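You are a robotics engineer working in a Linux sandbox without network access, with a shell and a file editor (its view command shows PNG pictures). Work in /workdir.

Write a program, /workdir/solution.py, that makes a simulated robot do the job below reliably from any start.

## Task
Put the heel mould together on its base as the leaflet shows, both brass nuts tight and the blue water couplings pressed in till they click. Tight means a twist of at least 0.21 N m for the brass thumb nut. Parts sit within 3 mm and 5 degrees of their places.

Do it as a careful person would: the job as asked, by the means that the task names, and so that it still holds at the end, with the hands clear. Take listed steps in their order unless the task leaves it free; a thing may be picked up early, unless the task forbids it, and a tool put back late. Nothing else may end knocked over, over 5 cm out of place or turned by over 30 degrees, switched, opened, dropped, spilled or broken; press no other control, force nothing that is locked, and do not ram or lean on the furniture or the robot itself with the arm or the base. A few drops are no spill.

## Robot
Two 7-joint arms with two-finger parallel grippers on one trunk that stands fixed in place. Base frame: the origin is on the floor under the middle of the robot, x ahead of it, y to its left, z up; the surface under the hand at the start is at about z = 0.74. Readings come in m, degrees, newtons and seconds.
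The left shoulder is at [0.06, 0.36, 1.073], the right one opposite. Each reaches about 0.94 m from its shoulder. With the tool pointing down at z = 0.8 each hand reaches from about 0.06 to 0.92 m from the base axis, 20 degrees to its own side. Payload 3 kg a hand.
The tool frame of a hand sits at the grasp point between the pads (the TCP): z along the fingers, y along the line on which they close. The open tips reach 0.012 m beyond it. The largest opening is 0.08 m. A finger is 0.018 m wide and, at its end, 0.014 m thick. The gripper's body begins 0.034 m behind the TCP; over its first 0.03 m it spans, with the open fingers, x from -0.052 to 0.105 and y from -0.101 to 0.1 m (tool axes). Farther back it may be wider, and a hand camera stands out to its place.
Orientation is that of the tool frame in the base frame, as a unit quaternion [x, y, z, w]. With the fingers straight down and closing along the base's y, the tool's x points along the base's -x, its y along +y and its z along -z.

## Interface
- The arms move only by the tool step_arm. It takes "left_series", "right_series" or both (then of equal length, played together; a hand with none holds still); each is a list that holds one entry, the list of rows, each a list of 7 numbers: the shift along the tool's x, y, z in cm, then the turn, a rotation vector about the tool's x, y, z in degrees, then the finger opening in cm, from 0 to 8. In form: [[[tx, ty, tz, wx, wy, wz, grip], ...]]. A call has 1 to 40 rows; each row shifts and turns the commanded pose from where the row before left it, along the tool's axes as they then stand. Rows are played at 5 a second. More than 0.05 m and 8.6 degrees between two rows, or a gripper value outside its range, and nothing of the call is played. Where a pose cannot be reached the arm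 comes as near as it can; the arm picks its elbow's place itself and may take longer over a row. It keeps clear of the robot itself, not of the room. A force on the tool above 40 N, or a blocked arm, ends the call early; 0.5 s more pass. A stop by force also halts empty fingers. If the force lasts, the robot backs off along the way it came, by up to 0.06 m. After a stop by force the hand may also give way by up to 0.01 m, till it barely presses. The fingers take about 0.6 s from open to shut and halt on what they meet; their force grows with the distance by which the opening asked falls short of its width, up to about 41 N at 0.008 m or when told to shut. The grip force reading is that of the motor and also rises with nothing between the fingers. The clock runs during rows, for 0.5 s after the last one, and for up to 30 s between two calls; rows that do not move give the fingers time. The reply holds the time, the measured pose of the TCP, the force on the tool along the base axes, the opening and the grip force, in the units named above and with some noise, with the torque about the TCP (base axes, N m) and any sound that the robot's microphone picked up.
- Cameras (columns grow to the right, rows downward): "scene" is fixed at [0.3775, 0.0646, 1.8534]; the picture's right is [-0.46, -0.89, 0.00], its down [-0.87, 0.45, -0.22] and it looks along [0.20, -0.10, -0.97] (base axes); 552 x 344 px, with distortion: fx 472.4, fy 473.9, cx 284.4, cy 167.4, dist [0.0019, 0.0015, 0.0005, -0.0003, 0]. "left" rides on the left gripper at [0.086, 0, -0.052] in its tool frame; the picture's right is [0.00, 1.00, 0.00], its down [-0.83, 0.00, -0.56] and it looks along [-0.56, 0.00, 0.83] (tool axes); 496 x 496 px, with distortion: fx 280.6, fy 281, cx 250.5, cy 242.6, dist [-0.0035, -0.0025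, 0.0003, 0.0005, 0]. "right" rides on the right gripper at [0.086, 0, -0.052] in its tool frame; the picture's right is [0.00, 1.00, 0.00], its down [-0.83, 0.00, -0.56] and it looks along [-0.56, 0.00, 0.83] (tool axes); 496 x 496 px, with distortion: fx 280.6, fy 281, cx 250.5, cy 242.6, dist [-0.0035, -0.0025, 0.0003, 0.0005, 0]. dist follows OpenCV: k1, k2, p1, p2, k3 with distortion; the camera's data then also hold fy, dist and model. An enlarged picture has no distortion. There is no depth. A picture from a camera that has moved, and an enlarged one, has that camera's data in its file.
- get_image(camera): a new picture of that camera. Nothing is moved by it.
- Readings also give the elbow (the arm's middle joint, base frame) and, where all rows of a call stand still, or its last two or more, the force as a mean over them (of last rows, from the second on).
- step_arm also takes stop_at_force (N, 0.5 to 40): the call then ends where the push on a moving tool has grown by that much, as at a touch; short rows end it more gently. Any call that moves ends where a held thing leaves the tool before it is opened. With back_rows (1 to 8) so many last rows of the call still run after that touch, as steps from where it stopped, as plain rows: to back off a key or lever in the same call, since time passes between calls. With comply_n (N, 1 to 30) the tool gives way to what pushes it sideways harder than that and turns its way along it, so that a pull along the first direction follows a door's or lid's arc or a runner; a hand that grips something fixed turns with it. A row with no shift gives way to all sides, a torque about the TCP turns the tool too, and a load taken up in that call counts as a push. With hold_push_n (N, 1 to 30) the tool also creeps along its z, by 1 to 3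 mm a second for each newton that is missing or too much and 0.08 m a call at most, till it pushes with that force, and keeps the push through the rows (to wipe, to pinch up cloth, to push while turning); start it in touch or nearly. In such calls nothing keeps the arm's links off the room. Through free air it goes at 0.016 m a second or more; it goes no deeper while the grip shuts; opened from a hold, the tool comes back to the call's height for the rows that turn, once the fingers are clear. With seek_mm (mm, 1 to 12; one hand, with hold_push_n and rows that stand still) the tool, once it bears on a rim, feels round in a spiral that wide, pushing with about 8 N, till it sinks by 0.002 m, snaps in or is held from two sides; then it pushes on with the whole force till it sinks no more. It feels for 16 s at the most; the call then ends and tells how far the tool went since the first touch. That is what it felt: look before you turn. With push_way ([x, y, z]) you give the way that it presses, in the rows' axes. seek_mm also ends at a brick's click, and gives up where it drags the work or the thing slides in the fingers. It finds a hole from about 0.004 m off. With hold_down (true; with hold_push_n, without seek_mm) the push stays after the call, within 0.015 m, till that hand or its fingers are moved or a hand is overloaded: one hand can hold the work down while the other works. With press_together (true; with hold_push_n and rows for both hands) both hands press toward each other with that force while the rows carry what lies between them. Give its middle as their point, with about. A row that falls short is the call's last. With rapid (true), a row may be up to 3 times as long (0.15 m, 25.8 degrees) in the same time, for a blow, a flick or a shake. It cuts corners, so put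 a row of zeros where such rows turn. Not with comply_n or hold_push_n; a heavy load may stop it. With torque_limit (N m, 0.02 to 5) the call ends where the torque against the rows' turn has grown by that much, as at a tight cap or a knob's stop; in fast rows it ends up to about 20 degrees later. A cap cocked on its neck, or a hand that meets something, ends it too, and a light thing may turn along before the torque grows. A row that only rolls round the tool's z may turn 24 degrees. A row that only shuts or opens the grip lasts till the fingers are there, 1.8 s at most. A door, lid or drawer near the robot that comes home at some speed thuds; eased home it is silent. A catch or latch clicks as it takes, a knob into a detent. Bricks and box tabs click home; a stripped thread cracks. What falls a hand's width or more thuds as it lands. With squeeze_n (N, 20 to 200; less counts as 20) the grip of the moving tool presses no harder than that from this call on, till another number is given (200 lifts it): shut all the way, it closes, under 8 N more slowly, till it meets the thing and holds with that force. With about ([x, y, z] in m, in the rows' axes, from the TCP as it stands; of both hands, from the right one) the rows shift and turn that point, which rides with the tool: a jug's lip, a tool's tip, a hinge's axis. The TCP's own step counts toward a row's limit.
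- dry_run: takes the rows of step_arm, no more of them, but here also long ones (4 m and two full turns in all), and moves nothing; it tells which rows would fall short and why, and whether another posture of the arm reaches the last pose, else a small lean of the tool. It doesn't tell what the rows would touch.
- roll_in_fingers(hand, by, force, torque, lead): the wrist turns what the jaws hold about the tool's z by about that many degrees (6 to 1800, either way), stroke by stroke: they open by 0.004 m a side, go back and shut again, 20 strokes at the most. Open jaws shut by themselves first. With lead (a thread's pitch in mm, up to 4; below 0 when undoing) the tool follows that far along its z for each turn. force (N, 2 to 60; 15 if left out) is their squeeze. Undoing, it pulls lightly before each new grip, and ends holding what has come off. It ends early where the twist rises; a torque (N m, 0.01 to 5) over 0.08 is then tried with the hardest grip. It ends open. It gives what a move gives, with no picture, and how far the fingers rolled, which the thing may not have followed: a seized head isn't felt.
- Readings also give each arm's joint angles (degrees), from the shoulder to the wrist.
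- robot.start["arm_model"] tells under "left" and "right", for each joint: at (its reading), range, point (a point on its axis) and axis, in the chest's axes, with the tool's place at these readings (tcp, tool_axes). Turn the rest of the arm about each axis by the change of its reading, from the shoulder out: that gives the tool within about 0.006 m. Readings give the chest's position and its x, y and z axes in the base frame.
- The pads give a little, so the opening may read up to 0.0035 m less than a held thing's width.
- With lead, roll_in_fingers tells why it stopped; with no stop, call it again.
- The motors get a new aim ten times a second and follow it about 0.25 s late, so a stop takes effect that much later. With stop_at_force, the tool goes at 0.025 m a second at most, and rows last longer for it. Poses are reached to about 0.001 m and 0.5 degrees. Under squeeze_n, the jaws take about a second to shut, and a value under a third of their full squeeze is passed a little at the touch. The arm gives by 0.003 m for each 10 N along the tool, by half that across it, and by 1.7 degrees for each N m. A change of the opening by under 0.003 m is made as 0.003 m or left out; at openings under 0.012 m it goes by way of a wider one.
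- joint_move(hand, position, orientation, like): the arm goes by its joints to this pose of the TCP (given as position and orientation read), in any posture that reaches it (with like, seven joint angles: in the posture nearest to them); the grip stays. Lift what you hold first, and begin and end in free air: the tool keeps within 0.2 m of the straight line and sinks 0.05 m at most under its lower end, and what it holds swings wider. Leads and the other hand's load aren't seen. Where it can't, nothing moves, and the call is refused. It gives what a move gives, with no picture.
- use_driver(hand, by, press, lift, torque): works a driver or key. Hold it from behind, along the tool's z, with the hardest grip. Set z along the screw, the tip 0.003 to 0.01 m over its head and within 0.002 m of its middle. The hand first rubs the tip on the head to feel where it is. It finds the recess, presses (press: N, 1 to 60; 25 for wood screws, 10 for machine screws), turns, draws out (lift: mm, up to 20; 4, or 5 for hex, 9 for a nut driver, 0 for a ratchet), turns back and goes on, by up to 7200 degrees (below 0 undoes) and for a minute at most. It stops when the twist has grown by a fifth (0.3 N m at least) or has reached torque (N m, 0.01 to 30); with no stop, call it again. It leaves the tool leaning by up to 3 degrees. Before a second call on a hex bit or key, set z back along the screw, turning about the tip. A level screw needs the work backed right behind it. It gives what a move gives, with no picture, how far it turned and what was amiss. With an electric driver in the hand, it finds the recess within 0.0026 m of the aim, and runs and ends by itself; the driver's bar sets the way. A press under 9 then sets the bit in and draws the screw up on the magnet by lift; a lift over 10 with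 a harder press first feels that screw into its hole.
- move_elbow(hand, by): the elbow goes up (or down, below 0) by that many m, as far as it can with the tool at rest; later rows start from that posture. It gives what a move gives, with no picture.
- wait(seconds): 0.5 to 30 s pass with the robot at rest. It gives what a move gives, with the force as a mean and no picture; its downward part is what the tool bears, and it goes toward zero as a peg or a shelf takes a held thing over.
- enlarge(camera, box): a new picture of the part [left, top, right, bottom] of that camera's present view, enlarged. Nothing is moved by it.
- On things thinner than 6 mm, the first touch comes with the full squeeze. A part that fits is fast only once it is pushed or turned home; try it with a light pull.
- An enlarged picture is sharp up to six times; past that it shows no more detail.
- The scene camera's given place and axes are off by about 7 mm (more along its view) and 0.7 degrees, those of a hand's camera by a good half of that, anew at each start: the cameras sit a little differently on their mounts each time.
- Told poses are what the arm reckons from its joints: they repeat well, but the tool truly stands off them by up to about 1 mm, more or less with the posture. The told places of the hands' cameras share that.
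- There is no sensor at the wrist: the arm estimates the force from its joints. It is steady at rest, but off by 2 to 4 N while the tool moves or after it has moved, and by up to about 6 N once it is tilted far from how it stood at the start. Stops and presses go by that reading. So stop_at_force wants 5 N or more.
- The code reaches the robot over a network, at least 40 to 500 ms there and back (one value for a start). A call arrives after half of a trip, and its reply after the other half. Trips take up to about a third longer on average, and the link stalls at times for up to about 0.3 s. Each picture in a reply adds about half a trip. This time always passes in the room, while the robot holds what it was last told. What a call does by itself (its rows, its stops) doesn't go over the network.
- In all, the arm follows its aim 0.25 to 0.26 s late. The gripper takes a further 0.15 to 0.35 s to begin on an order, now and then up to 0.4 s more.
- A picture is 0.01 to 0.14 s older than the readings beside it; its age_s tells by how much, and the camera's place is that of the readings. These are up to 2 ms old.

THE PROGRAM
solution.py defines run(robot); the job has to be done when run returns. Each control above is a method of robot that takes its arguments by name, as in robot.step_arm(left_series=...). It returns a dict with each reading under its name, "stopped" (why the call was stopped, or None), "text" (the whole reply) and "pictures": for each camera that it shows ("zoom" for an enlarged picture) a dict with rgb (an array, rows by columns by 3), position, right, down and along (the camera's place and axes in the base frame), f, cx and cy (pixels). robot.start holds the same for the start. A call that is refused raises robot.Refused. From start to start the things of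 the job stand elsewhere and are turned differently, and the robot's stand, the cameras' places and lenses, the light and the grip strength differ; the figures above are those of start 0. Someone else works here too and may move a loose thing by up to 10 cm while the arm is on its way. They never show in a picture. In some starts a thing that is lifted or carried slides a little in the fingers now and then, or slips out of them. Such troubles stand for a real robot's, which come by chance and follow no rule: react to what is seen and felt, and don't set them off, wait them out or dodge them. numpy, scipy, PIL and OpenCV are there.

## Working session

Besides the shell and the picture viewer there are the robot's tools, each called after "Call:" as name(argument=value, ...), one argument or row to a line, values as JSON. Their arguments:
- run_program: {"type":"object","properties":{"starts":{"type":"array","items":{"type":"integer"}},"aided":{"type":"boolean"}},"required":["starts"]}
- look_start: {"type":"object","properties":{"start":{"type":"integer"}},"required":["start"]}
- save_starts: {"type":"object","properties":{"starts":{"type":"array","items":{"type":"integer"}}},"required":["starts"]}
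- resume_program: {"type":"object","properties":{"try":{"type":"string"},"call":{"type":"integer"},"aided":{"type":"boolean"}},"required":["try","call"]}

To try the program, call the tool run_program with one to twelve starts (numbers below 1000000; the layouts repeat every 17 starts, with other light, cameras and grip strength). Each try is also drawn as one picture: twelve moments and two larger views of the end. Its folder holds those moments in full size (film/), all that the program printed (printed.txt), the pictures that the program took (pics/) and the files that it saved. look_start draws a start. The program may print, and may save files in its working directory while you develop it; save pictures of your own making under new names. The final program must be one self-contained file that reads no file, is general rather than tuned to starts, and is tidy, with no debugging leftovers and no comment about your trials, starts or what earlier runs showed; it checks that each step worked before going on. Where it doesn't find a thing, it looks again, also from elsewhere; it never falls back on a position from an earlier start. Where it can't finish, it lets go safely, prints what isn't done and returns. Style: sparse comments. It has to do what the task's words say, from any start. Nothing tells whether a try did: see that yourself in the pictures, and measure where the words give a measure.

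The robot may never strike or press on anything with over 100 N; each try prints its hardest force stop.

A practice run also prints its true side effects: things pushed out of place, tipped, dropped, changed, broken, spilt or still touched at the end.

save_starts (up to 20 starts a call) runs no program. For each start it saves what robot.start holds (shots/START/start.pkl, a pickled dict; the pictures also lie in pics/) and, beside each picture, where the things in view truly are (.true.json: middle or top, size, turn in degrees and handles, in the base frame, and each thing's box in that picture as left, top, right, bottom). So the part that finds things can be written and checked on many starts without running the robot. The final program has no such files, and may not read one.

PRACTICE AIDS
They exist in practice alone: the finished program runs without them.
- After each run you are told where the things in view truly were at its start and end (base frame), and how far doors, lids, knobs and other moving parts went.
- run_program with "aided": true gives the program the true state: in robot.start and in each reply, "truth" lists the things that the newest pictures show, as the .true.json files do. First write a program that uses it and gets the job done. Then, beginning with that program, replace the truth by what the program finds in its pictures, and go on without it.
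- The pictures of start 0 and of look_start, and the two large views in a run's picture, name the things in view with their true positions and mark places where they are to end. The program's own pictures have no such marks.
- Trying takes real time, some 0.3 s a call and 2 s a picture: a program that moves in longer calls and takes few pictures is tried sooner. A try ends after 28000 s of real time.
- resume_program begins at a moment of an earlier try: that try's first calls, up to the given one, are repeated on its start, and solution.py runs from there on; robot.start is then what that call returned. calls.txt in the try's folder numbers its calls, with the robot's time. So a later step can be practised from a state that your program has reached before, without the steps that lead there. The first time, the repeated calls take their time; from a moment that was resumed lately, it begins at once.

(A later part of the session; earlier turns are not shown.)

```bash
cd /workdir; cat src/h_job.py
```

```text
PATIENCE = 7200


class Job:
    def __init__(self, robot):
        state = dict(robot.start)
        self.arms = [Arm(robot, state, side) for side in ('left', 'right')]
        self.bench = Bench(self.arms)
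        self.planner, self.worker = Planner(self.bench, self.arms), Worker(self.bench, self.arms)

    def halves(self, arm, pose):
        self.worker.travel(arm, pose)
        return [arm.view(5, 30, 295, 320), arm.view(200, 30, 490, 320)]

    def find_base(self):
        views = []
        for x, y in ((0.5, 0), (0.6, 0.2), (0.55, -0.15), (0.42, 0.1)):
            views += self.halves(self.arms[0], Pose(attitude(0, 8), (x, y, TABLE + 0.4)))
            for pose in slabs(views, DARK, 90, 300, 22, np.arange(-45, 46, 2.5), 3):
                pose = settle(BASE, pose, views[-2:], Relief.BARE, 8, (-2, 0, 2), LOOSE)
                if judge(BASE, pose, views[-2:], Relief.BARE, 1).good:
                    return Pose(turn(Z, heading(pose.R[:, 0])), (*pose.p[:2], TABLE))
        raise Trouble('the base is not to be seen')

    def sweep(self, base, round_base=False):
        """Pictures of the whole table."""
        views = []
        for arm in self.arms:
            k = arm.sign
            for x, y, lean in ((-0.2, 0.1, 14), (-0.18, 0.31, 14), (0, 0.31, 12), (0.15, 0.3, 6), (0.25, 0.3, -2),
                               (0.14, 0.1, 6), (-0.02, 0.1, 14)):
                with contextlib.suppress(Trouble):
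                    views += self.halves(arm, arm.aiming(base((x, k * y, 0)), 0.35, attitude(0, lean)))
            for yaw, lean in ((60, 5), (-80, 5), (-170, 15)) if round_base else ():
                with contextlib.suppress(Trouble):
                    self.worker.travel(arm, arm.aiming(base((0, k * 0.04, 0.03)), 0.25, attitude(k * yaw, lean)))
                    views += [arm.look(base((0, k * y, 0.03)), 0.2) for y in (0.09, -0.04)]
        return views

    def comb(self, base):
        """Closer pictures of the table, from several sides."""
        return [view for y in (0.33, 0.11, -0.11, -0.33) for x in (0.2, 0.04, -0.12, -0.28)
                for view in self.worker.peer(base((x, y, 0.02)), 0.25, 0.28)]

    def survey(self):
        bench, base = self.bench, self.find_base()
        views = self.sweep(base, True)
        bench.map_table(views)
        bench.base = bench.add(BASE, calibrate(views, base))
        bench.add(LEAFLET, settle(LEAFLET, bench.base.pose.shifted(0.193 * X), views, bench.solids(), 30, (-3, 0, 3)))
        bench.find(views)
        bench.map_clutter(views)
        for _ in self.hunch_looks(4, []):
            bench.map_clutter(views)

    def hunch_looks(self, most, followed, lead=None):
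        """Close looks where something like a missing part was seen, the nearer to a lead the sooner."""
        bench = self.bench
        for _ in range(most):
            hunches = [(merit - (0 if lead is None else np.linalg.norm(point - lead) / 0.1), shape, point)
                       for merit, shape, point in bench.hunches
                       if shape in bench.missing() and all(np.linalg.norm((point - old)[:2]) > 0.02 for old in followed)]
            if hunches:
                _, shape, point = max(hunches, key=lambda hunch: hunch[0])
                note('hunch', shape.name, point.round(3), _)
                followed.append(point)
                views = self.worker.close_views(shape, point)
                bench.find(views)
                yield
                if shape in bench.missing() and views:
                    bench.find_kind(shape, views, 2, [point[:2]])
                    yield

    def base_looks(self, shape, lead):
        """Close looks at the mould, where a part may have fallen into its slot or hardly shows by its colour."""
        bench, base = self.bench, self.bench.base.pose
        for y in sorted((-0.1, 0, 0.1), key=lambda y: np.linalg.norm(base((0, y, 0)) - lead)):
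            views = self.worker.peer(base((0, y, 0.05)), 0.22, 0.19, 3)
            bench.review(views)
            for slot in self.empty(self.step()):
                if slot.shape in bench.missing() and abs(slot.local.p[1] - y) < 0.06:
                    bench.find_in_socket(slot.shape, bench.place_of(slot), views, 0.55)
                    yield
            bench.find(views)
            yield
            if views and abs(base.local(lead)[1] - y) < 0.051:
                bench.find_kind(shape, views, 2, [lead[:2]])
                yield
            if views and shape in (PIN, SEAT, PILLAR):
                bench.find_kind(shape, views, 2, base(grid((-0.036, 0, 0.036), y + np.array((-0.034, 0, 0.034)), [0]))[:, :2])
                yield

    def looks(self, shape, lead, rounds):
        """Looks for a part, first where it was last seen, then all over the table; yields after each."""
        bench, base, followed = self.bench, self.bench.base.pose, []
        for n in range(rounds):
            bench.update(self.sweep(base) if n % 2 else self.comb(base) if n else self.worker.peer(lead, 0.27, 0.32))
            yield
            if n == (0 if bench.by_mould(lead) else 1) and PLATE not in bench.missing():
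                yield from self.base_looks(shape, lead)
            yield from self.hunch_looks(4 if n else 1, followed, lead)

    def search(self, shape, needed=True):
        """A part that is not needed yet is sought less long; it may turn up when other things are moved."""
        bench, known = self.bench, list(self.bench.things)
        lead = np.r_[bench.leads[-1][:2], TABLE + 0.02] if bench.leads else bench.base.pose.p
        bench.leads, bench.sought_at, bench.hunches = [], [lead[:2]], []
        for _ in self.looks(shape, lead, 5 if needed else 4 if bench.by_mould(lead) else 2):
            for thing in bench.loose():
                if thing not in known and thing.shape is not PLATE:
                    known.append(thing)
                    bench.verify(thing, self.worker.close_views(thing.shape, thing.middle))
            if shape not in bench.missing() or bench.riders(bench.base):
                if bench.by_mould(lead) and not bench.missing():
                    bench.review(self.worker.peer(lead, 0.27, 0.32))
                return
        if needed:
            raise Halt(f'the {shape.name} is not to be found')

    def persist(self, done, step, tries):
        """Repeats a step till it is done, whatever goes wrong in it."""
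        for _ in range(tries):
            if done():
                return
            if self.arms[0].state['clock'] > PATIENCE:
                raise Halt('it takes too long')
            try:
                self.unload() if self.worker.held else step()
            except Trouble as trouble:
                print('Retrying:', trouble)
            checkpoint(self)
        if not done():
            raise Halt('too many tries')

    def carry(self, moves):
        move = moves[0]
        try:
            self.worker.transfer(move)
        except Mishap:
            self.planner.failed.append((move.grasp, 0.5))
            raise
        except Trouble:
            self.planner.failed += [(move.grasp, 3), (move.goal.pose @ move.held.inv(), 2)]
            raise

    def unload(self):
        worker = self.worker
        worker.unloads += 1
        moves = self.planner.unloading(worker.move, worker.held) if worker.unloads < 4 else []
        self.carry(moves) if moves else worker.abandon(self.planner.spots(worker.move.thing, worker.unloads)[-1][0])

    def put_aside(self, thing, depth=0):
        """One move toward getting a thing onto a free part of the table."""
        riders = self.bench.riders(thing)
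        if riders:
            return self.put_aside(riders[0], depth)
        moves = self.planner.aside(thing)
        self.carry(moves) if moves else self.make_room(thing, depth)

    def make_room(self, thing, depth=0):
        near = sorted((t for t in self.bench.loose() if t is not thing), key=lambda t: np.linalg.norm(t.middle - thing.middle))[:5]
        for group in [[t] for t in near] + [near[:n] for n in range(2, len(near) + 1)]:
            if depth < 2 and self.planner.can_take(thing, group):
                return self.put_aside(group[0], depth + 1)
        drags = self.planner.drags(thing)
        if drags:
            return self.worker.pull(thing, drags[0])
        moves = self.planner.aside_snugly(thing)
        if moves:
            return self.carry(moves)
        self.bench.doubt(thing)
        raise Trouble(f'no grip is found on the {thing.shape.name}')

    def plate_is_near(self):
        return any(self.bench.base.pose.local(p.middle)[0] < 0 and lies_flat(PLATE, p.pose) for p in self.bench.all(PLATE))

    def fetch_plate(self):
        """Once the blocks stand, there is no room for a hand between them and the leaflet."""
        bench = self.bench
        if not bench.all(PLATE):
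            return self.search(PLATE)
        plate = bench.all(PLATE)[0]
        centre = bench.base.pose.local(plate.middle)
        hindering = bench.riders(plate)
        moves = [] if hindering else self.planner.aside(plate)
        if moves:
            return self.carry(moves)
        for thing in bench.loose():
            x, y, _ = bench.base.pose.local(thing.middle)
            if thing is not plate and 0.04 < x < centre[0] and abs(y - centre[1]) < 0.15 + thing.shape.radius:
                hindering.append(thing)
        if hindering:
            return self.put_aside(hindering[0])
        pulls = self.planner.pulls(plate)
        self.worker.pull(plate, pulls[0]) if pulls else self.make_room(plate)

    def empty(self, slots, tries=3):
        """The slots that are not done, but for those whose part has been given so many tries to make it fast."""
        filled = [thing.slot for thing in self.bench.things if thing.done or thing.tries >= tries]
        return [slot for slot in slots if slot not in filled]

    def step(self):
        """The first step of the leaflet that is not done."""
        return next((step for step in STEPS if self.empty(step)), [])

    def fill(self):
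        """One move toward doing that step."""
        bench, slots = self.bench, self.empty(self.step())
        shape = slots[0].shape
        for thing in bench.things:
            if thing.slot in slots:
                return self.worker.secure(thing)
        loose, strays = [thing for thing in bench.loose() if thing.shape is shape], bench.riders(bench.base)
        if not loose + strays or bench.leads and bench.missing():
            return self.search(shape if shape in bench.missing() else bench.missing()[0], not loose)
        for thing, slot in itertools.product(loose, slots):
            if shape.alike(thing.pose, bench.place_of(slot)) and not thing.tries:
                thing.pose, thing.slot = shape.nearest(bench.place_of(slot), thing.pose), slot
                thing.fast = shape not in (NUT, COUPLING)
                return self.worker.secure(thing)
        free = [thing for thing in loose if not bench.riders(thing)]
        moves = sorted((move for thing in free for move in self.planner.into(thing, slots)[:1]),
                       key=lambda move: move.cost - 8 * (move.thing in strays))
        strays = [thing for thing in strays if not moves or thing is not moves[0].thing]
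        if strays:
            return self.put_aside(strays[0])
        for thing in free:
            if not moves or moves[0].cost > 7:
                moves = sorted(moves + self.planner.by_way_of_table(thing, slots)[:1], key=lambda move: move.cost)
        if moves:
            return self.carry(moves)
        self.make_room(free[0]) if free else self.put_aside(bench.riders(loose[0])[0])

    def assemble(self):
        if not any(thing.slot for thing in self.bench.things):
            self.persist(self.plate_is_near, self.fetch_plate, 25)
        self.persist(lambda: not self.step(), self.fill, 120)

    def finish(self):
        for _ in range(6):
            with contextlib.suppress(Trouble):
                if self.worker.held:
                    self.unload()
        for arm in self.arms:
            with contextlib.suppress(Trouble):
                self.worker.park(arm)
        undone = self.empty([slot for step in STEPS for slot in step], np.inf)
        print('Not done: ' + ', '.join(slot.name for slot in undone) if undone else 'The mould is assembled.')


def run(robot):
    job = Job(robot)
    try:
        job.survey()
        job.assemble()
    except (Trouble, Halt) as trouble:
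        print('Giving up:', trouble)
    job.finish()
```

```bash
cd /workdir; cp -r src src_v10; cat src/b_parts.py src/c_arm.py
```

```text
TABLE = 0.74
HOLE_Y, PORT_Y, BUSH_Y, STUD_Y = 32.4, 64, 96, 128
PLATE_Z = 83.6
SIDES = (turn(Y, 90), turn(Y, -90), turn(X, 90), turn(X, -90))


def make_base():
    s = Shape('base', 4).box((-45, -150, 0), (45, 150, 20), DARK).frame(45, 150, 20).box((-28, -3, 20), (28, 3, 32.4), DARK)
    for k in (-1, 1):
        s.box((k * 27.4, -82, 20), (k * 35.4, 82, 32.4), DARK).box((-28, k * 76, 20), (28, k * 82, 32.4), DARK)
        for x, z in ((27.4, 20), (28.9, 32.4), (33.9, 32.4)):
            s.line((k * x, -72, z), (k * x, 72, z))
        s.ring(8.25, 20, (0, k * HOLE_Y)).bore([(8.25, 6), (8.25, 20.5)], (0, k * HOLE_Y))
        s.lathe([(12, 20), (12, 32.5)], BRASS, (0, k * BUSH_Y), (1,), (0,)).ring(8.05, 32.5, (0, k * BUSH_Y))
        s.bore([(7.2, 6), (7.2, 31.2), (8.2, 32.8)], (0, k * BUSH_Y))
        s.lathe([(9, 20), (9, PLATE_Z)], GREY, (0, k * STUD_Y), (1,), (0,))
        s.lathe([(4, PLATE_Z), (4, 110), (3, 111.6)], GREY, (0, k * STUD_Y), (2,), (0,))
        s.ring(4.9, 21.2, (-33, k * 138)).ring(4.9, 21.2, (33, k * 138))
    return s.done(period=180)


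def make_plate():
    s = Shape('cover plate', 4).box((-26, -143, 0), (26, 143, 12)).frame(26, 143, 12).frame(26, 143, 0)
    s.pieces = [corners((-26, y, 0), (26, y + 26, 12)) * MM for y in range(-143, 143, 26)]
    for k in (-1, 1):
        for y, r in ((HOLE_Y, 5.75), (BUSH_Y, 7.3), (STUD_Y, 4.7)):
            s.ring(r, 12, (0, k * y)).bore([(r, -1), (r, 13)], (0, k * y))
        s.lathe([(8.8, 12), (8.8, 16)], BLUE, (0, k * PORT_Y), (0, 1)).ring(4.8, 16, (0, k * PORT_Y))
        s.bore([(4.05, -1), (4.05, 15), (4.9, 16.3)], (0, k * PORT_Y))
    return s.done(period=180)


def make_cavity():
    """The open face is toward +x."""
    s = Shape('cavity block').box((-14.5, -27, 0), (14.5, 27, 52)).posts(14.5, 27, 0, 52)
    s.bore([(8.5, -1), (8.5, 10), (5, 11), (6, 20), (21.5, 46), (21.5, 53)], (14.5, 0))
    for z, r, depth in ((0, 8.5, 10), (52, 21.5, 46)):
        s.line((-14.5, -27, z), (-14.5, 27, z)).ring(r, z, (14.5, 0), (90, 270))
        for k in (-1, 1):
            s.line((-14.5, k * 27, z), (14.5, k * 27, z)).line((14.5, k * 27, z), (14.5, k * r, z))
            s.line((14.5, k * r, z), (14.5, k * r, depth))
    return s.done((0, 180, *SIDES), 360)


def make_leaflet():
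    """The foot edge lies along y; the sheet leans back toward +x."""
    s, up = Shape('leaflet', 8), turn(Y, -58) @ X
    s.line((0, -210, 2), (0, 210, 2)).coat(np.array([up * t + Y * y for t, y in grid((4, 12), range(-205, 206, 10))]), Z, GREY)
    for k in (-1, 1):
        s.line(k * 210 * Y, k * 210 * Y + 150 * up)
    for t in range(0, 310, 3):
        s.boxes.append((np.array([t * up[0], -211, 0]) * MM, np.array([(t + 3) * up[0] + 1, 211, (t + 3) * up[2]]) * MM))
    s.pieces = [corners(*box) for box in s.boxes] + [corners((0.16, -0.211, 0), (0.2, 0.211, 0.26))]
    s.hull, s.middle, s.radius, s.boxes = np.vstack(s.pieces), np.zeros(3), 0.25, []
    return s


BASE, PLATE, CAVITY, LEAFLET = make_base(), make_plate(), make_cavity(), make_leaflet()
RACK = (Shape('rack', 4).box((-22, -82, 0), (22, 82, 26), WOOD).frame(22, 82, 26).frame(22, 82, 0)
        .bore([(7.6, 4), (7.6, 27)], (0, -60)).bore([(7.6, 4), (7.6, 27)], (0, 60)).bore([(6, 4), (6, 27)]).done(period=180))
PIN = (Shape('core pin', 2).lathe([(7, 0), (7.9, 1.5), (7.9, 23.6), (7, 24.6)], DARK, rings=(1, 2, 3), tubes=(1,))
       .lathe([(1.8, 24.6), (1.8, 35), (1, 36)], GREY, tubes=(0,)).done((0, 90)))
LOCK = (Shape('locking block').box((-7, -27, 4), (7, 27, 41.5), BRASS).frame(7, 27, 4).frame(7, 27, 41.5).posts(7, 27, 4, 41.5)
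        .box((-5, -25, 0), (5, 25, 4), BRASS).frame(5, 25, 0).box((-6.5, -26.5, 41.5), (6.5, 26.5, 42), BRASS).frame(6.5, 26.5, 42)
        .done((0, 180, SIDES[0], SIDES[2]), 180))
SEAT = (Shape('seat core').lathe([(19, 0), (21, 2), (21, 5.4)], DARK, rings=(0,))
        .lathe([(24, 5.4), (24, 15.5), (23.1, 16.5)], DARK, rings=(0, 1, 2), tubes=(0,))
        .ring(7.5, 16.5).ring(6.5, 0).bore([(6.5, -1), (6.5, 15.5), (7.7, 16.8)]).done((0, 180, 90)))
PILLAR = Shape('guide pillar').lathe([(5, 0), (7, 3), (7, 93), (5, 96)], GREY, rings=(0, 3), tubes=(1,)).done((90, 0))
NUT = (Shape('thumb nut', 2).lathe([(8.8, 0), (8.8, 7.8)], BRASS, rings=(0,), tubes=(0,))
       .lathe([(15.2, 7.8), (15.2, 17.8), (14, 19)], BRASS, rings=(0, 1, 2), tubes=(0,))
       .ring(5.1, 19).ring(5.1, 0).bore([(5.1, -1), (5.1, 20)]).done((0, 180, 90, 50.5)))
SPRUE = (Shape('sprue bush', 2).lathe([(4, 0), (5.15, 2), (5.15, 20.2)], COPPER, rings=(0,), tubes=(1,))
         .lathe([(11, 20.2), (11, 32.2), (10, 33.4)], COPPER, rings=(0, 1, 2), tubes=(0,))
         .ring(2.9, 33.4).bore([(2.9, 25), (2.9, 34)]).done((0, 180, 90, 72)))
COUPLING = (Shape('water coupling', 2).lathe([(2.9, 0), (3.85, 1.4), (3.85, 11)], BRASS, rings=(0, 2), tubes=(1,))
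            .lathe([(8.5, 11), (8.5, 27.1), (6.8, 29)], BLUE, rings=(0, 1, 2), tubes=(0,))
            .lathe([(4.4, 29), (4.4, 33.5), (3.4, 35)], BRASS, rings=(0, 2), tubes=(0,)).done((90, 0, 180)))


def hand_pieces(opening):
    """Convex pieces of the gripper in its own frame: four of the fingers, then body, sensor box, camera and wrist."""
    w, pieces = opening / MM / 2, []
    for k in (-1, 1):
        knuckle = corners((-9.3, k * (w + 6), -6), (9.3, k * (w + 14.5), -5))
        pieces.append(np.vstack([knuckle, corners((-8.8, k * w, -5.5), (8.8, k * (w + 13), 12))]))
        pieces.append(np.vstack([knuckle, corners((-10.5, k * (w + 11), -35), (10.5, k * (w + 26.5), -24))]))
    pieces += [corners((-22, -104, -100), (22, 104, -32.5)), corners((-54, -19.5, -85), (-20, 19.5, -42.5)),
               corners((-13, -13, -27), (13, 13, -1)) @ turn(Y, -34.2).T + (86, 0, -52),
               np.vstack([corners((80, -7, -77), (84, 7, -64)), corners((20, -7, -102), (24, 7, -89))]),
               corners((-35, -112, -140), (35, 112, -100)),
               np.vstack([circle(52, z, (0, 0), 12) for z in (-102, -260)])]
    return [piece * MM for piece in pieces]


class Slot:
    """A part's place on its host. entry: the height over it from which the part is guided;
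    aside: how far outward it comes down; shorts: the heights over it at which it may be let go;
    tight: the height below which it has to be pressed or screwed."""

    def __init__(self, shape, host, y, z, entry, yaw=0, aside=0, shorts=(0,), tight=0):
        self.shape, self.host, self.entry, self.shorts, self.tight = shape, host, entry * MM, shorts, tight * MM
        self.local, self.aside = Pose(turn(Z, np.sign(y) * yaw), (0, y * MM, z * MM)), np.sign(y) * aside * MM * Y
        self.name = shape.name if y == 0 else f'{shape.name} at {y:+.0f} mm'


def pair(shape, host, y, *sizes, **more):
    return [Slot(shape, host, k * y, *sizes, **more) for k in (1, -1)]


STEPS = [pair(PIN, BASE, HOLE_Y, 6, 14, shorts=(0, 3, 6)),
         pair(CAVITY, BASE, HOLE_Y - 14.5, 20, 22, 90), pair(CAVITY, BASE, HOLE_Y + 14.5, 20, 52, -90, 2),
         pair(LOCK, BASE, 68.8, 20, 52, 90, 2), pair(SEAT, BASE, HOLE_Y, 66.6, 5.4),
         pair(PILLAR, BASE, BUSH_Y, 6, 26.5), [Slot(PLATE, BASE, 0, PLATE_Z, 28)], pair(NUT, PLATE, STUD_Y, 12, 16, tight=11.5),
         pair(SPRUE, PLATE, HOLE_Y, -8.2, 20.2, shorts=(0, 4, 8), tight=16.5), pair(COUPLING, PLATE, PORT_Y, 5, 11, shorts=(0, 4), tight=8)]


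DOWN = np.diag([-1.0, 1.0, -1.0])
OPEN = 0.08
EASY_JOINTS = (0, -25, 0, 137, 0, 68, 0)


class Trouble(Exception):
    """A step did not go as planned."""


class Mishap(Trouble):
    """A part slipped or was moved, through no fault of the plan."""


class Halt(Exception):
    """The job cannot go on."""


def attitude(yaw, lean=0.0):
    """Fingers down, the camera toward the robot at yaw 0; a lean over 0 lifts the camera's side."""
    return turn(Z, yaw) @ turn(Y, lean) @ DOWN


class Arm:
    def __init__(self, robot, state, side):
        self.robot, self.state, self.side = robot, state, side
        model = state['arm_model'][side]
        self.shoulder = np.add(state['chest position'], model['point'][0])
        self.sign, self.sense = np.sign(self.shoulder[1]), -np.sign(np.dot(model['axis'][6], model['tool_axes'][2]))
        self.rolls = np.sort(self.sense * np.array(model['range'][6]))
        self.grip, self.aim, self.snaps = OPEN, self.pose, 0
        picture = state['pictures'][side]
        camera = np.transpose([picture['right'], picture['down'], picture['along']])
        self.lens = self.pose.inv() @ Pose(Rotation.from_matrix(camera).as_matrix(), picture['position'])
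        self.mount, self.cast = Pose(), colour_cast(picture['rgb'])

    def read(self, name):
        return np.array(self.state[f'{self.side}_{name}'], float)

    @property
    def pose(self):
        return Pose(Rotation.from_quat(self.read('orientation')).as_matrix(), self.read('position'))

    def call(self, control, **arguments):
        try:
            reply = getattr(self.robot, control)(**arguments)
        except self.robot.Refused as refusal:
            raise Trouble(f'the robot refused: {refusal}')
        self.state.update({k: v for k, v in reply.items() if k != 'pictures'})
        if 'heard' in reply['text']: note('  HEARD', heard(self), self.state['clock'])
        self.snaps += any(sound in reply['text'] for sound in ('snap', 'click'))
        return reply

    def act(self, control, **arguments):
        """A control that moves the hand by itself."""
        reply = self.call(control, hand=self.side, **arguments)
        self.aim = self.pose
        return reply

    def split(self, pose):
        """The tool's tilt and its yaw, counted the way round that the last joint allows."""
        tilt = swing(-Z, pose.R[:, 2])
        middle = heading(pose.p - self.shoulder) + self.rolls.mean()
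        return rotvec(tilt), middle + wrap(heading(-tilt.T @ pose.R[:, 0]) - middle)

    def posture(self, R, p):
        """For many tool poses: how awkward each is (inf if out of reach), and points in the wrist and forearm."""
        z = R[..., 2]
        wrist = flange = p - 0.207 * z - self.shoulder
        for _ in range(6):
            span = np.linalg.norm(wrist, axis=1, keepdims=True)
            out = wrist / span
            up = unit(Z - out * out[:, 2:])
            drop = np.arccos(np.clip((0.3928 ** 2 + span ** 2 - 0.3266 ** 2) / (2 * 0.3928 * span), -1, 1)) + np.radians(12.1)
            forearm = out * np.cos(drop) - up * np.sin(drop)
            back = unit(z * (forearm * z).sum(1, keepdims=True) - forearm)
            wrist = 0.3 * wrist + 0.7 * (flange + 0.088 * back)
        span = np.linalg.norm(wrist, axis=1)
        bend = np.degrees(np.arccos(np.clip((forearm * z).sum(1), -1, 1)))
        roll = np.degrees(np.arctan2((R[..., 1] * back).sum(1), (R[..., 0] * back).sum(1)))
        roll = np.abs(wrap(roll - self.rolls.mean())) - np.ptp(self.rolls) / 2
        near = np.linalg.norm((p - self.shoulder)[:, :2], axis=1)
        twist = np.degrees(np.arccos(np.clip((np.cross(back, z) * np.cross(out, up)).sum(1), -1, 1)))
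        cost = (1.5 * ramp(span, 0.68, 0.716) + ramp(span, 0.36, 0.27) + ramp(bend, 30, 12) + 1.5 * ramp(roll, -40, -12)
                + 4 * ramp(twist, 55, 110) + ramp(near, 0.42, 0.3) + 2 * ramp(-p[:, 1] * self.sign, 0, 0.3))
        cost[(span > 0.716) | (span < 0.27) | (bend < 12) | (bend > 150) | (roll > -12) | (twist > 130) | (near < 0.3)] = np.inf
        self.dbg = span, bend, roll
        return cost, self.limb(self.shoulder + wrist, forearm, np.cross(back, z))

    def limb(self, wrist, along, hinge):
        return np.stack([wrist - a * along + b * self.sign * hinge for a in (0, 0.08, 0.16) for b in (0, 0.075)], -2)

    @property
    def forearm(self):
        """Those points as they stand now, by the joints' readings."""
        bend, roll = self.read('joint angles')[5:]
        back, z = self.pose.R @ level(self.sense * roll), self.pose.R[:, 2]
        return self.limb(self.pose.p - 0.207 * z + 0.088 * back, turn(np.cross(back, z), bend) @ z, np.cross(back, z))

    def between(self, a, b, step, bend):
        (tilt_a, yaw_a), (tilt_b, yaw_b) = self.split(a), self.split(b)
        tilting, yawing = np.degrees(np.linalg.norm(tilt_b - tilt_a)), abs(yaw_b - yaw_a)
        turning = np.sqrt(tilting ** 2 + yawing ** 2 + tilting * yawing * max(map(np.linalg.norm, (tilt_a, tilt_b))))
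        n = int(np.ceil(max(np.linalg.norm(b.p - a.p) / step, turning / bend, 1)))
        return [Pose(Rotation.from_rotvec(tilt_a + t * (tilt_b - tilt_a)).as_matrix() @ attitude(yaw_a + t * (yaw_b - yaw_a)),
                     a.p + t * (b.p - a.p)) for t in np.arange(1, n + 1) / n]

    def rows(self, stops, step, bend):
        rows, at = [], self.aim
        for stop in stops:
            for pose in self.between(at, stop, step, bend):
                move, at = at.inv() @ pose, pose
                rows.append([*(move.p * 100), *np.degrees(rotvec(move.R)), self.grip * 100])
        return np.array(rows).tolist()

    def play(self, rows, end, **options):
        """Rows start from the commanded pose, which is not told: it is reckoned, and drawn toward the readings."""
        for i in range(0, len(rows), 40):
            reply = self.call('step_arm', **{self.side + '_series': [rows[i:i + 40]]}, **options)
            if reply['stopped']:
                break
        miss = np.r_[self.pose.p - end.p, rotvec(self.pose.R @ end.R.T)]
        lost = reply['stopped'] or 'hold_push_n' in options or np.linalg.norm(miss[:3]) > 6 * MM
        self.aim = self.pose if lost else end.twisted(0.25 * miss, end.p)
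        return reply

    def look(self, point, span):
        """An enlarged picture about the point, that wide there."""
        picture = self.state['pictures'][self.side]
        q = (self.pose @ self.lens @ self.mount).local(point)
        size = np.array(picture['rgb'].shape[1::-1]) - 1
        half = np.clip(span / 2 * picture['f'] / q[2], size.min() / 12 + 1, size.min() / 2)
        middle = np.clip(np.array([picture['cx'], picture['cy']]) + picture['f'] * q[:2] / q[2], half, size - half)
        return self.view(*(middle - half), *(middle + half))

    def view(self, *box):
        note_view(self)
        return View(self.robot.enlarge(camera=self.side, box=[int(v) for v in box])['pictures']['zoom'], self)

    def aiming(self, point, distance, R):
        """The tool pose in which the camera looks straight at the point."""
        return Pose(R, point - R @ self.lens(distance * Z))

    def go(self, *stops, step=0.04, bend=8.0, **options):
        return self.play(self.rows(stops, step, bend), stops[-1], **options)

    def can(self, *stops):
        """Whether the robot says that it reaches all of these in turn."""
        try:
            reply = self.robot.dry_run(**{self.side + '_series': [self.rows(stops, 0.25, 40)]})
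        except self.robot.Refused:
            note('  dry refused')
            return False
        if 'fall short' in reply['text']: note('  short', reply['text'][:200])
        return 'fall short' not in reply['text']

    def stay(self, n=2, **options):
        return self.go(*[self.aim] * n, **options)

    def open(self, width):
        self.grip = float(np.clip(width, 0, OPEN))
        self.stay(4)

    def press(self, force, aside):
        """Pushes straight down, however the tool leans, and shifts aside meanwhile."""
        return self.go(*[self.aim.shifted(aside)] * 6, hold_push_n=force, push_way=(-self.aim.R[2]).tolist())

    @property
    def width(self):
        return float(self.read('gripper_width'))

    @property
    def home(self):
        return Pose(attitude(self.sign * 20), (0.45, self.sign * 0.5, TABLE + 0.38))

    @property
    def swivel(self):
        """How far the elbow has swung aside from its highest place."""
        out = unit(self.pose((0, 0, -0.207)) - self.shoulder)
        return angle(np.cross(out, Z), np.cross(out, self.read('elbow') - self.shoulder))

    @property
    def is_wound(self):
        return self.swivel > 30 or np.abs(self.read('joint angles')[[0, 2]]).max() > 65

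    def unwind(self):
        self.act('joint_move', position=self.home.p.tolist(), orientation=Rotation.from_matrix(self.home.R).as_quat().tolist(),
                 like=list(EASY_JOINTS))

    def effort(self, pose):
        return np.linalg.norm(pose.p - self.pose.p) + abs(self.split(pose)[1] - self.split(self.pose)[1]) / 300
```

```bash
cd /workdir; cat src/e_bench.py
```

```text
CELL = 2 * MM
COUNTS = {RACK: 2, PLATE: 1, PIN: 2, CAVITY: 4, LOCK: 2, SEAT: 2, PILLAR: 2, NUT: 2, SPRUE: 2, COUPLING: 2}
MAIN_STUFF = {CAVITY: GREY, SEAT: DARK, LOCK: BRASS, NUT: BRASS, SPRUE: COPPER, COUPLING: BLUE, PIN: DARK, PILLAR: GREY}


class Thing:
    def __init__(self, shape, pose):
        self.shape, self.pose, self.slot = shape, pose, None
        self.fast, self.done, self.high, self.tries = False, False, 0.0, 0

    @property
    def middle(self):
        return self.pose(self.shape.middle)

    @property
    def height(self):
        return height_of(self.shape, self.pose)


def height_of(shape, pose):
    """How high over the table its lowest point is, in mm."""
    return (pose(shape.hull)[:, 2].min() - TABLE) / MM


def laid(shape, R):
    """The attitudes in which a part can rest, each reached from this one by the shortest turn; the nearest first."""
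    if shape.period:
        ups = [*np.eye(3), *-np.eye(3)]
    else:
        ups = [turn(Z, heading(R[2])) @ (np.hypot(*rest[2, :2]), 0, rest[2, 2]) for rest in shape.rests]
    return [swing(R @ up, Z) @ R for up in sorted(ups, key=lambda up: -up @ R[2])]


def lies_flat(shape, pose):
    """Whether it rests on the table itself."""
    return height_of(shape, pose) < 1.5 and angle(laid(shape, pose.R)[0][2], pose.R[2]) < (1 if shape is PLATE else 2.5)


def squared(shape, pose):
    """The pose put into the way of resting that it is close to, if there is one, and onto the table if it is that low."""
    axis = max(pose.R.T if shape.period else pose.R.T[2:], key=lambda a: abs(a[2]))
    if abs(axis[2]) > (0.9998 if shape is PLATE else 0.99):
        pose = pose.turned(swing(axis * np.sign(axis[2]), Z), pose(shape.middle))
    return shape.resting(pose.R, pose(shape.middle), TABLE) if height_of(shape, pose) < 1.5 else pose


def best_fit(fits):
    return max(fits, key=lambda fit: fit[0].weight, default=(Verdict(0, 0, -9), None))


def cell_of(points):
    """Rows and columns in the maps made by from_above."""
    cells = np.clip(np.round((points[..., :2] - Relief.LOW) / CELL).astype(int), 0, np.array(Relief.SIZE) // 2 - 1)
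    return cells[..., 0], cells[..., 1]


def from_above(views, layers, height):
    """The mean of the views' layers on a level plane, and how many views show each cell."""
    size = (Relief.SIZE[1] // 2, Relief.SIZE[0] // 2)
    total = np.zeros((*size[::-1], 2), np.float32)
    for view, (layer, valid) in zip(views, layers):
        camera = view.camera
        lens = np.c_[view.f / 2 * np.eye(3)[:, :2], np.r_[(view.centre - 0.5) / 2, 1]]
        H = lens @ np.c_[camera.R[1] * CELL, camera.R[0] * CELL, camera.local(np.r_[Relief.LOW, TABLE + height * MM])]
        both = np.dstack([layer * valid / 255, valid]).astype(np.float32)
        total += cv2.warpPerspective(both, H, size, flags=cv2.WARP_INVERSE_MAP | cv2.INTER_LINEAR)
    return total[..., 0] / np.maximum(total[..., 1], 0.5), total[..., 1]


def tints(views, stuff):
    return [(view.stuff[stuff], view.hand > 1) for view in views]


def peaks(image, apart, least, most=30):
    """The places (in m) of the highest local maxima of a map made by from_above."""
    rows, cols = np.nonzero((image >= cv2.dilate(image, disc(apart))) & (image > least))
    found = []
    for i in np.argsort(-image[rows, cols]):
        place = Relief.LOW + CELL * np.array([rows[i], cols[i]])
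        if len(found) < most and all(np.linalg.norm(place - other) > apart * CELL for other in found):
            found.append(place)
    return found


def specks(views, stuff):
    """Points in space at which several views agree on a small patch of one colour."""
    heights, layers = np.arange(12, 150, 4), tints(views, stuff)
    levels = (from_above(views, layers, height) for height in heights)
    maps = np.array([cv2.GaussianBlur(share * (count > 1.5), (0, 0), 3) for share, count in levels])
    return [np.r_[p, TABLE + heights[maps[(..., *cell_of(p))].argmax()] * MM] for p in peaks(maps.max(0), 12, 0.3, 8)]


def slabs(views, stuff, width, length, height, yaws, most):
    """Rough poses of oblongs of one colour on the mat."""
    tint, mat = from_above(views, tints(views, stuff), height)[0], from_above(views, tints(views, MAT), height)[0]
    half = int(np.hypot(width, length) / 4 + 12)
    cells = grid(range(-half, half + 1), range(-half, half + 1), [0]) * 2
    best, best_yaw = np.zeros((2, *tint.shape), np.float32)
    for yaw in yaws:
        out = (np.abs(cells @ turn(Z, yaw))[:, :2] - (width / 2, length / 2)).max(1).reshape(2 * half + 1, -1)
        inner, halo = (out < 0) / (out < 0).sum(), ((out > 2) & (out < 16)) / ((out > 2) & (out < 16)).sum()
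        score = cv2.filter2D(tint - 0.3 * mat, -1, inner - halo)
        best_yaw[score > best], best = yaw, np.maximum(score, best)
    return [Pose(turn(Z, best_yaw[cell_of(p)]), (*p, TABLE)) for p in peaks(best, 30, 0.4, most)]


def calibrate(views, base):
    """Finds how each camera truly sits on its hand, from where the base appears in its pictures."""
    arms, bare = list({view.arm.side: view.arm for view in views}.values()), Relief()
    views = [v for v in views if v.find(base(BASE.points))[2].mean() > 0.3]
    spread = np.tile([3, 3, 7, 6, 6, 6, 0.6, 0.6, 0.6], len(arms))

    def unpack(x):
        own = dict(zip(arms, x[3:].reshape(-1, 9) * MM))
        return (Pose(turn(Z, x[2]) @ first.R, first.p + (x[0] * MM, x[1] * MM, 0)),
                {arm: Pose().twisted(own[arm][:6], np.zeros(3)) for arm in arms}, {arm: own[arm][6:] for arm in arms})

    def misses(x):
        pose, mounts, bias = unpack(x)
        off = np.concatenate([((v.pixel(pose(marks) + bias[v.arm], v.told @ mounts[v.arm]) - seen) * scale).ravel()
                              for v, marks, seen, scale in sightings]) / 0.4
        return np.r_[np.sign(off) * np.sqrt(4 * np.log1p(off ** 2 / 4)), x[3:] / spread]

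    first, x = base, np.zeros(3 + len(spread))
    for reach, turns, doubt in ((16, (-2, 0, 2), (4, 4, 3, 0.4, 0.4, 2)), (4.5, (0,), (2, 2, 1, 0.2, 0.2, 1)),
                                (0, (0,), (1, 1, 0.5, 0.1, 0.1, 0.3))):
        sightings = []
        for view in views:
            pose = settle(BASE, base, [view], bare, reach, turns, doubt)
            if judge(BASE, pose, [view], bare, 0.7).edges > 0.4:
                shown = BASE.points[view.find(pose(BASE.points))[2]]
                marks = shown.mean(0) + np.outer((-1, 1), Y * shown[:, 1].std())
                scale = np.linalg.norm(pose(marks[0]) - view.camera.p) / view.f / MM
                sightings.append((view, marks, view.pixel(pose(marks)), scale))
        if min(sum(s[0].arm is arm for s in sightings) for arm in arms) < 4:
            raise Trouble('the base is not seen well enough to calibrate the cameras')
        x = least_squares(misses, x).x
        base, mounts, _ = unpack(x)
        for arm in arms:
            arm.mount = mounts[arm]
    note('calibrate', len(sightings), len(views), x[3:].round(1), np.abs(misses(x)[:4 * len(sightings)]).mean() * 0.4)
    return base


def silhouette(view, things, grow=2):
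    mask = np.zeros(view.hand.shape, np.uint8)
    for thing in things:
        for piece in thing.shape.pieces:
            points = thing.pose(piece)
            if view.camera.local(points)[:, 2].min() > 0.01:
                cv2.fillConvexPoly(mask, cv2.convexHull((view.pixel(points) / 2).astype(np.int32)), 1)
    depth = (view.camera.p[2] - TABLE) / max(0.3, -view.camera.R[2, 2])
    return cv2.dilate(mask, disc(min(10, int(grow * MM * view.f / depth / 2) + 1))) > 0


def blends_in(thing, views, layers):
    """The share of a thing's surroundings that has its own colour."""
    around = [np.zeros(1)]
    for view, (layer, valid) in zip(views, layers):
        if view.find(thing.middle)[2]:
            around.append(layer[silhouette(view, [thing], 6) & ~silhouette(view, [thing], 2) & valid])
    return np.concatenate(around).mean() / 255


def best_views(views, point, most):
    """Those that show the point largest, and not at their rim."""
    around = point + corners((-8, -8, 0), (8, 8, 0)) * MM
    shown = [v for v in views if v.find(around)[2].all()]
    return sorted(shown, key=lambda v: np.linalg.norm(point - v.camera.p) / v.f)[:most]


class Bench:
    """What is known to stand on the table."""

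    def __init__(self, arms):
        self.arms, self.things, self.base = arms, [], None
        self.leads, self.sought_at, self.hunches, self.mirages = [], [], [], []
        self.clutter = np.zeros(Relief.SIZE, np.float32)
        self.top = np.ones((Relief.SIZE[0] // 2, Relief.SIZE[1] // 2), np.uint8)

    def add(self, shape, pose):
        self.things.append(Thing(shape, pose))
        return self.things[-1]

    def all(self, shape):
        return [thing for thing in self.things if thing.shape is shape]

    def missing(self):
        return [shape for shape, count in COUNTS.items() if len(self.all(shape)) < count]

    def loose(self):
        return [t for t in self.things if t.slot is None and t.shape not in (BASE, LEAFLET, RACK)]

    def lose(self, thing):
        self.things.remove(thing)
        self.leads.append(thing.middle)

    def doubt(self, thing):
        """Forgets a thing that may never have been there."""
        self.mirages.append((thing.shape, thing.middle))
        self.lose(thing)

    def riders(self, thing):
        """The loose parts that lie on it."""
        own = Relief([thing])
        return [t for t in self.loose() if t.height > thing.height + 2 and (own.map[own.cells(t.pose(t.shape.hull))] > 0).any()]

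    def by_mould(self, point):
        return (np.abs(self.base.pose.local(point)[:2]) < (0.1, 0.2)).all()

    def relief(self, *but, least=0.0):
        return Relief([thing for thing in self.things if thing not in but], np.maximum(self.clutter, least))

    def solids(self, *but):
        return Relief([thing for thing in self.things if thing not in but])

    def overlaps(self, shape, pose, *but):
        skin = pose(shape.skin[:200] - 1.4 * MM * shape.normals[:200])
        for thing in self.things:
            if thing not in but and np.linalg.norm(thing.middle - skin[0]) < thing.shape.radius + 2 * shape.radius:
                if thing.shape.inside(thing.pose.local(skin)).mean() > 0.04:
                    return True
        return False

    def find_large(self, shape, views, poses):
        """Adds the racks or the plate at those of the poses that the views bear out."""
        relief = self.solids()
        for verdict, pose in sorted(((judge(shape, pose, views, relief, 0.7), pose) for pose in poses), key=lambda f: -f[0].weight):
            note('  large', shape.name, pose.p.round(4), heading(pose.R[:, 0]), angle(pose.R[:, 2], Z), *verdict)
            free = self.plausible(shape, pose) and not self.overlaps(shape, pose, *self.loose())
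            if verdict.good and shape in self.missing() and free:
                note('found', shape.name)
                self.add(shape, pose)

    def find_racks(self, views):
        poses = slabs(views, WOOD, 44, 164, 26, np.arange(0, 180, 5), 6) if RACK in self.missing() else ()
        self.find_large(RACK, views, [settle(RACK, pose, views, self.solids(), 7, (-2, 0, 2)) for pose in poses])

    def find_plate(self, views):
        """By its outline if it lies on the mat, by its two blue rings if it lies on other things."""
        if PLATE not in self.missing():
            return
        relief = self.solids()
        poses = [settle(PLATE, pose, views, relief, 7, (-2, 0, 2)) for pose in slabs(views, GREY, 52, 286, 12, np.arange(0, 180, 2.5), 6)]
        for a, b in itertools.combinations(specks(views, BLUE), 2):
            if abs(np.linalg.norm(a - b) / MM - 2 * PORT_Y) < 10:
                y, near = unit(a - b), best_views(views, (a + b) / 2, 6)
                x = unit(np.cross(y, Z))
                rolled = [Pose(np.c_[x, y, np.cross(x, y)] @ turn(Y, roll), (a + b) / 2) @ Pose(p=-0.015 * Z) for roll in range(-48, 49, 8)]
                rough = ranked(PLATE, rolled, square(4, 2, range(-6, 7, 2)), near, relief, 150, 1.5)[0][1]
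                poses.append(squared(PLATE, refine(PLATE, refine(PLATE, rough, near, relief, LOOSE, (4, 3)), views, relief, LOOSE)))
        self.find_large(PLATE, views, poses)

    def map_table(self, views):
        mat = from_above(views, tints(views, MAT), 0)[0] > 0.7
        _, labels, stats, _ = cv2.connectedComponentsWithStats(cv2.erode(mat.astype(np.uint8), disc(2)))
        rows, cols = np.nonzero(labels == 1 + stats[1:, cv2.CC_STAT_AREA].argmax())
        self.top = cv2.fillConvexPoly(np.zeros_like(self.top), cv2.convexHull(np.c_[cols, rows].astype(np.int32)), 1)

    @property
    def rim(self):
        """A map of how far it is to the table's edge."""
        return cv2.distanceTransform(self.top, cv2.DIST_L2, 5) * CELL

    def map_clutter(self, views):
        """Whatever is not mat and not a known thing is taken to fill all the room that the pictures leave it."""
        layers = [(np.uint8(255) * (view.stuff[MAT] < 100), (view.hand > 1) & ~silhouette(view, self.things, 4)) for view in views]
        clutter, standing = np.zeros(self.top.shape, np.float32), None
        for height in range(5, 80, 10):
            share, count = from_above(views, layers, height)
            filled = cv2.morphologyEx(((share > 0.8) & (count > 0.9) & (self.top > 0)).astype(np.uint8), cv2.MORPH_OPEN, disc(3))
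            standing = cv2.dilate(filled, disc(8)) if standing is None else standing
            clutter[(filled & standing) > 0] = (height + 10) * MM
        self.clutter = cv2.resize(clutter, Relief.SIZE[::-1], interpolation=cv2.INTER_NEAREST)

    def plausible(self, shape, pose):
        middle = pose(shape.middle)
        x, y, _ = self.all(LEAFLET)[0].pose.local(middle)
        return (self.rim[cell_of(middle)] > 8 * MM and height_of(shape, pose) > -2 and (x < 0.003 or abs(y) > 0.205)
                and min(np.linalg.norm(middle - arm.shoulder) for arm in self.arms) < 0.97
                and sum(other is shape and np.linalg.norm(middle - place) < 0.015 for other, place in self.mirages) < 2)

    def identify(self, shape, spot, views, relief, rests, floors=(0,), reach=12, tilted=False):
        """The pose of a part near the spot that the pictures bear out best, with their verdict."""
        views, fits = best_views(views, np.r_[spot[:2], TABLE + 0.015 + np.mean(floors) * MM], 4), []
        for pose in hunt(shape, rests, spot, views[:3], relief, reach * max(1, shape.radius / 0.025), floors, tilted) if views else ():
            raised = tilted or height_of(shape, pose) > 2
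            pose = refine(shape, pose, views, relief, LOOSE if raised else FLAT)
            if self.plausible(shape, pose) and not self.overlaps(shape, pose):
                verdict, odd = judge(shape, pose, views, relief, 0.6), abs(pose.R[2, 2] - shape.rests[0][2, 2]) > 0.1
                fits.append((verdict._replace(weight=verdict.weight - 0.5 * (int(odd) + raised + tilted)), pose))
        return best_fit(fits)

    def examine(self, shape, spot, views, relief, depth, reach=12):
        """The best fit near a spot. Depth 0 tries the usual way of lying first, 1 all flat ways, 2 tilted ones too."""
        fits = [self.identify(shape, spot, views, relief, shape.rests if depth else shape.rests[:1], reach=reach)]
        if not depth and fits[0][0].weight > 0:
            fits.append(self.identify(shape, fits[0][1](shape.middle), views, relief, shape.rests[1:], reach=8))
        under = -relief.gap(np.r_[spot[:2], TABLE] + square(reach + (depth == 2) * shape.radius / MM / 2, 4)) / MM
        under = np.where(under < 100, under, 0)
        low, high = max(0, min(under.min(), under.max() - 30)), under.max()
        if high > 3 and (depth or fits[0][0].weight > 0):
            floors = np.arange(high, max(low, high - 33, 2), -3)
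            fits.append(self.identify(shape, spot, views, relief, shape.rests, np.union1d(floors, np.round(under)), reach))
        if depth == 2 and high > 3 and best_fit(fits)[0].edges < 0.7:
            floors = np.arange(max(0, low - 14), high + 4, 4)
            fits.append(self.identify(shape, spot, views, relief, shape.tilts, floors, reach, True))
        return best_fit(fits)

    def refit(self, thing, views):
        """A known thing's pose in new views, with their verdict; where they are in doubt, other ways of lying are tried too."""
        shape, old, relief = thing.shape, squared(thing.shape, thing.pose), self.solids(thing)
        doubt = FLAT if lies_flat(shape, old) else LOOSE if len(views) > 1 else (2, 2, 1, 1, 1, 4)
        pose = settle(shape, old, views, relief, 5, doubt=doubt)
        verdict = judge(shape, pose, views, relief, 0.6)
        if shape is not PLATE and (verdict.edges < 0.78 or old.R[2, 2] < 0.9):
            self.things.remove(thing)
            if len(views) > 1:
                other = self.examine(shape, thing.middle, views, relief, 1 + (verdict.edges < 0.65))
            else:
                other = self.identify(shape, thing.middle, views, relief, shape.rests, (max(0, thing.height),))
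            self.things.append(thing)
            if other[0].edges > verdict.edges + 0.05:
                return other
        return verdict, pose

    def verify(self, thing, views):
        """Keeps a new find only if close views of it bear it out."""
        verdict, pose = self.refit(thing, views)
        note('  verify', thing.shape.name, pose(thing.shape.middle).round(3), *verdict, *thing.shape.apart(pose, thing.pose))
        if verdict.firm:
            thing.pose = pose
        else:
            self.mirages.append((thing.shape, thing.middle))
            self.things.remove(thing)

    def review(self, views):
        """Forgets the things that the views show to be gone. While a part is missing, it may just be hiding those in the mould."""
        for thing in [thing for thing in self.things if thing.shape not in (BASE, LEAFLET) and not (thing.slot and self.missing())]:
            shape, relief, edges = thing.shape, self.solids(thing), []
            for view in best_views(views, thing.middle, 3):
                shown = sum(len(s.points) for s in sights(shape, thing.pose, [view], relief))
                if shown > max(20, 0.25 * len(shape.points)) and np.linalg.norm(thing.middle - view.camera.p) < 0.42:
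                    edges.append(judge(shape, settle(shape, thing.pose, [view], relief, 3), [view], relief, 0.7).edges)
            note('  review', thing.shape.name, np.round(edges, 2)) if edges and max(edges) < 0.6 else 0
            if edges and max(edges) < 0.42 and (len(edges) > 1 or not thing.slot):
                note('gone', thing.shape.name, thing.middle.round(3))
                self.lose(thing)

    def update(self, views):
        """A plate that is not accounted for would hide things and be mistaken for others, so it comes first."""
        self.find_plate(views)
        if PLATE not in self.missing():
            self.review(views)
            self.find(views)

    def seating(self, thing, views):
        """The pose of a part that should be in its slot, but may sit high or aside; with the share of its edges seen."""
        shape, relief, fits = thing.shape, self.solids(thing), []
        for shifts, doubt in ((np.zeros((1, 3)), (0.5, 0.5, 1)), (square(0, 1, range(28)), (0.4, 0.4, 3)), (square(12, 1.5), (3, 3, 0.4))):
            start = thing.pose.shifted(shifts[scan(shape, thing.pose, shifts, views, relief, 100).argmax()])
            pose = refine(shape, start, views, relief, (*doubt, 1, 1, 1))
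            fits.append((judge(shape, pose, views, relief).edges - 0.04 * len(fits), pose))
        shot(views[-1], [(shape, max(fits, key=lambda fit: fit[0])[1])], 'seat')
        note('  seated', np.round([f[0] for f in fits], 2), ((max(fits, key=lambda fit: fit[0])[1](shape.middle) - thing.middle) / MM).round(1), thing.fast)
        return max(fits, key=lambda fit: fit[0])

    def place_of(self, slot):
        return self.all(slot.host)[0].pose @ slot.local

    def find_in_socket(self, shape, place, views, least):
        """Adds a part that stands in a hole, even askew or not all the way down."""
        views, relief, pivot = best_views(views, place(shape.middle), 4), self.solids(), place.p + 0.01 * Z
        poses = [place] + [place.turned(turn(level(way), lean), pivot) for lean in (4, 8, 12) for way in range(0, 360, 240 // lean)]
        fits = []
        for rough in [place] + [pose for _, pose in ranked(shape, poses, square(1.5, 1.5, range(0, 16, 2)), views, relief)[:3]]:
            pose = refine(shape, rough, views, relief, (1, 1, 2, 1.5, 1.5, 1))
            verdict = judge(shape, pose, views, relief, 0.7)
            if self.plausible(shape, pose) and not self.overlaps(shape, pose, *self.all(RACK)) and verdict.weight > 2.2:
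                fits.append((verdict._replace(weight=verdict.edges - 0.1 * (rough is not place)), pose))
        verdict, pose = best_fit(fits)
        note('  socket', shape.name, place.p.round(3), pose and angle(pose.R[:, 2], Z), pose and (pose.p[2] - place.p[2]) / MM, *verdict)
        if verdict.edges > least:
            self.add(shape, pose)

    def find(self, views):
        """Adds missing things that the views show: on the mat first, then on top of other things."""
        self.find_racks(views)
        self.find_plate(views)
        for rack, end in itertools.product(self.all(RACK), (-1, 1)):
            place = rack.pose @ Pose(p=(0, end * 0.06, 0.004))
            if PILLAR in self.missing() and not self.overlaps(PILLAR, place, rack):
                self.find_in_socket(PILLAR, place, views, 0.45)
        for depth, shape in itertools.product((0, 1), MAIN_STUFF):
            if shape in self.missing() and views:
                self.find_kind(shape, views, depth)

    def find_kind(self, shape, views, depth, spots=None):
        """Fits a kind of part at the spots, or else where its colour shows; what comes close is kept as a hunch."""
        stuff, relief = MAIN_STUFF[shape], self.solids()
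        hiding = [t for t in self.things if not depth or t.shape is LEAFLET or (t.shape.stuff == stuff).mean() > 0.5]
        masks = [silhouette(view, hiding) for view in views]
        layers = [(view.stuff[stuff] * ~mask, (view.hand > 1) & ~mask) for view, mask in zip(views, masks)]
        tall, size = np.ptp(shape.hull[:, 2]) / MM, min(shape.radius, 0.03) / CELL
        heights = range(8, 130, 12) if depth else (12,) if shape is PILLAR else (0.9 * tall, 0.5 * tall)
        maps = (from_above(views, layers, height)[0] for height in heights)
        blobs = np.max([cv2.GaussianBlur(t, (0, 0), size / 3) - cv2.GaussianBlur(t, (0, 0), size * 1.2) * 1.5 for t in maps], 0)
        if spots is None:
            spots = peaks(blobs * self.top, max(5, int(size / 2)), 0.12, 3 + 3 * (COUNTS[shape] - len(self.all(shape))))
            spots += self.sought_at if depth else []
        fits = [(*self.examine(shape, spot, views, relief, depth, 12 + 4 * depth), spot) for spot in spots]
        for verdict, pose, spot in sorted(fits, key=lambda fit: -fit[0].weight):
            blend = 0.3 if pose is None else blends_in(Thing(shape, pose), views, layers)
            good = verdict.good and verdict.weight > (3.5, 2.2, 3)[depth] and (blend < 0.35 or verdict.edges > 0.7 - depth / 20)
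            if pose is not None: note('found' if good else '  no', shape.name, pose(shape.middle).round(4), int(angle(pose.R[:, 2], Z)), *verdict, blend, depth)
            if good and shape in self.missing() and not self.overlaps(shape, pose):
                self.add(shape, pose)
            elif depth < 2 and (pose is None or not self.overlaps(shape, pose)):
                point = pose(shape.middle) if verdict.weight > 0.8 else np.r_[spot, TABLE + 0.012 - relief.gap(np.r_[spot, TABLE])]
                self.hunches.append((max(verdict.weight, 0) + 3 * blobs[cell_of(spot)] - 3 * blend - 1.5 * depth, shape, point))
```

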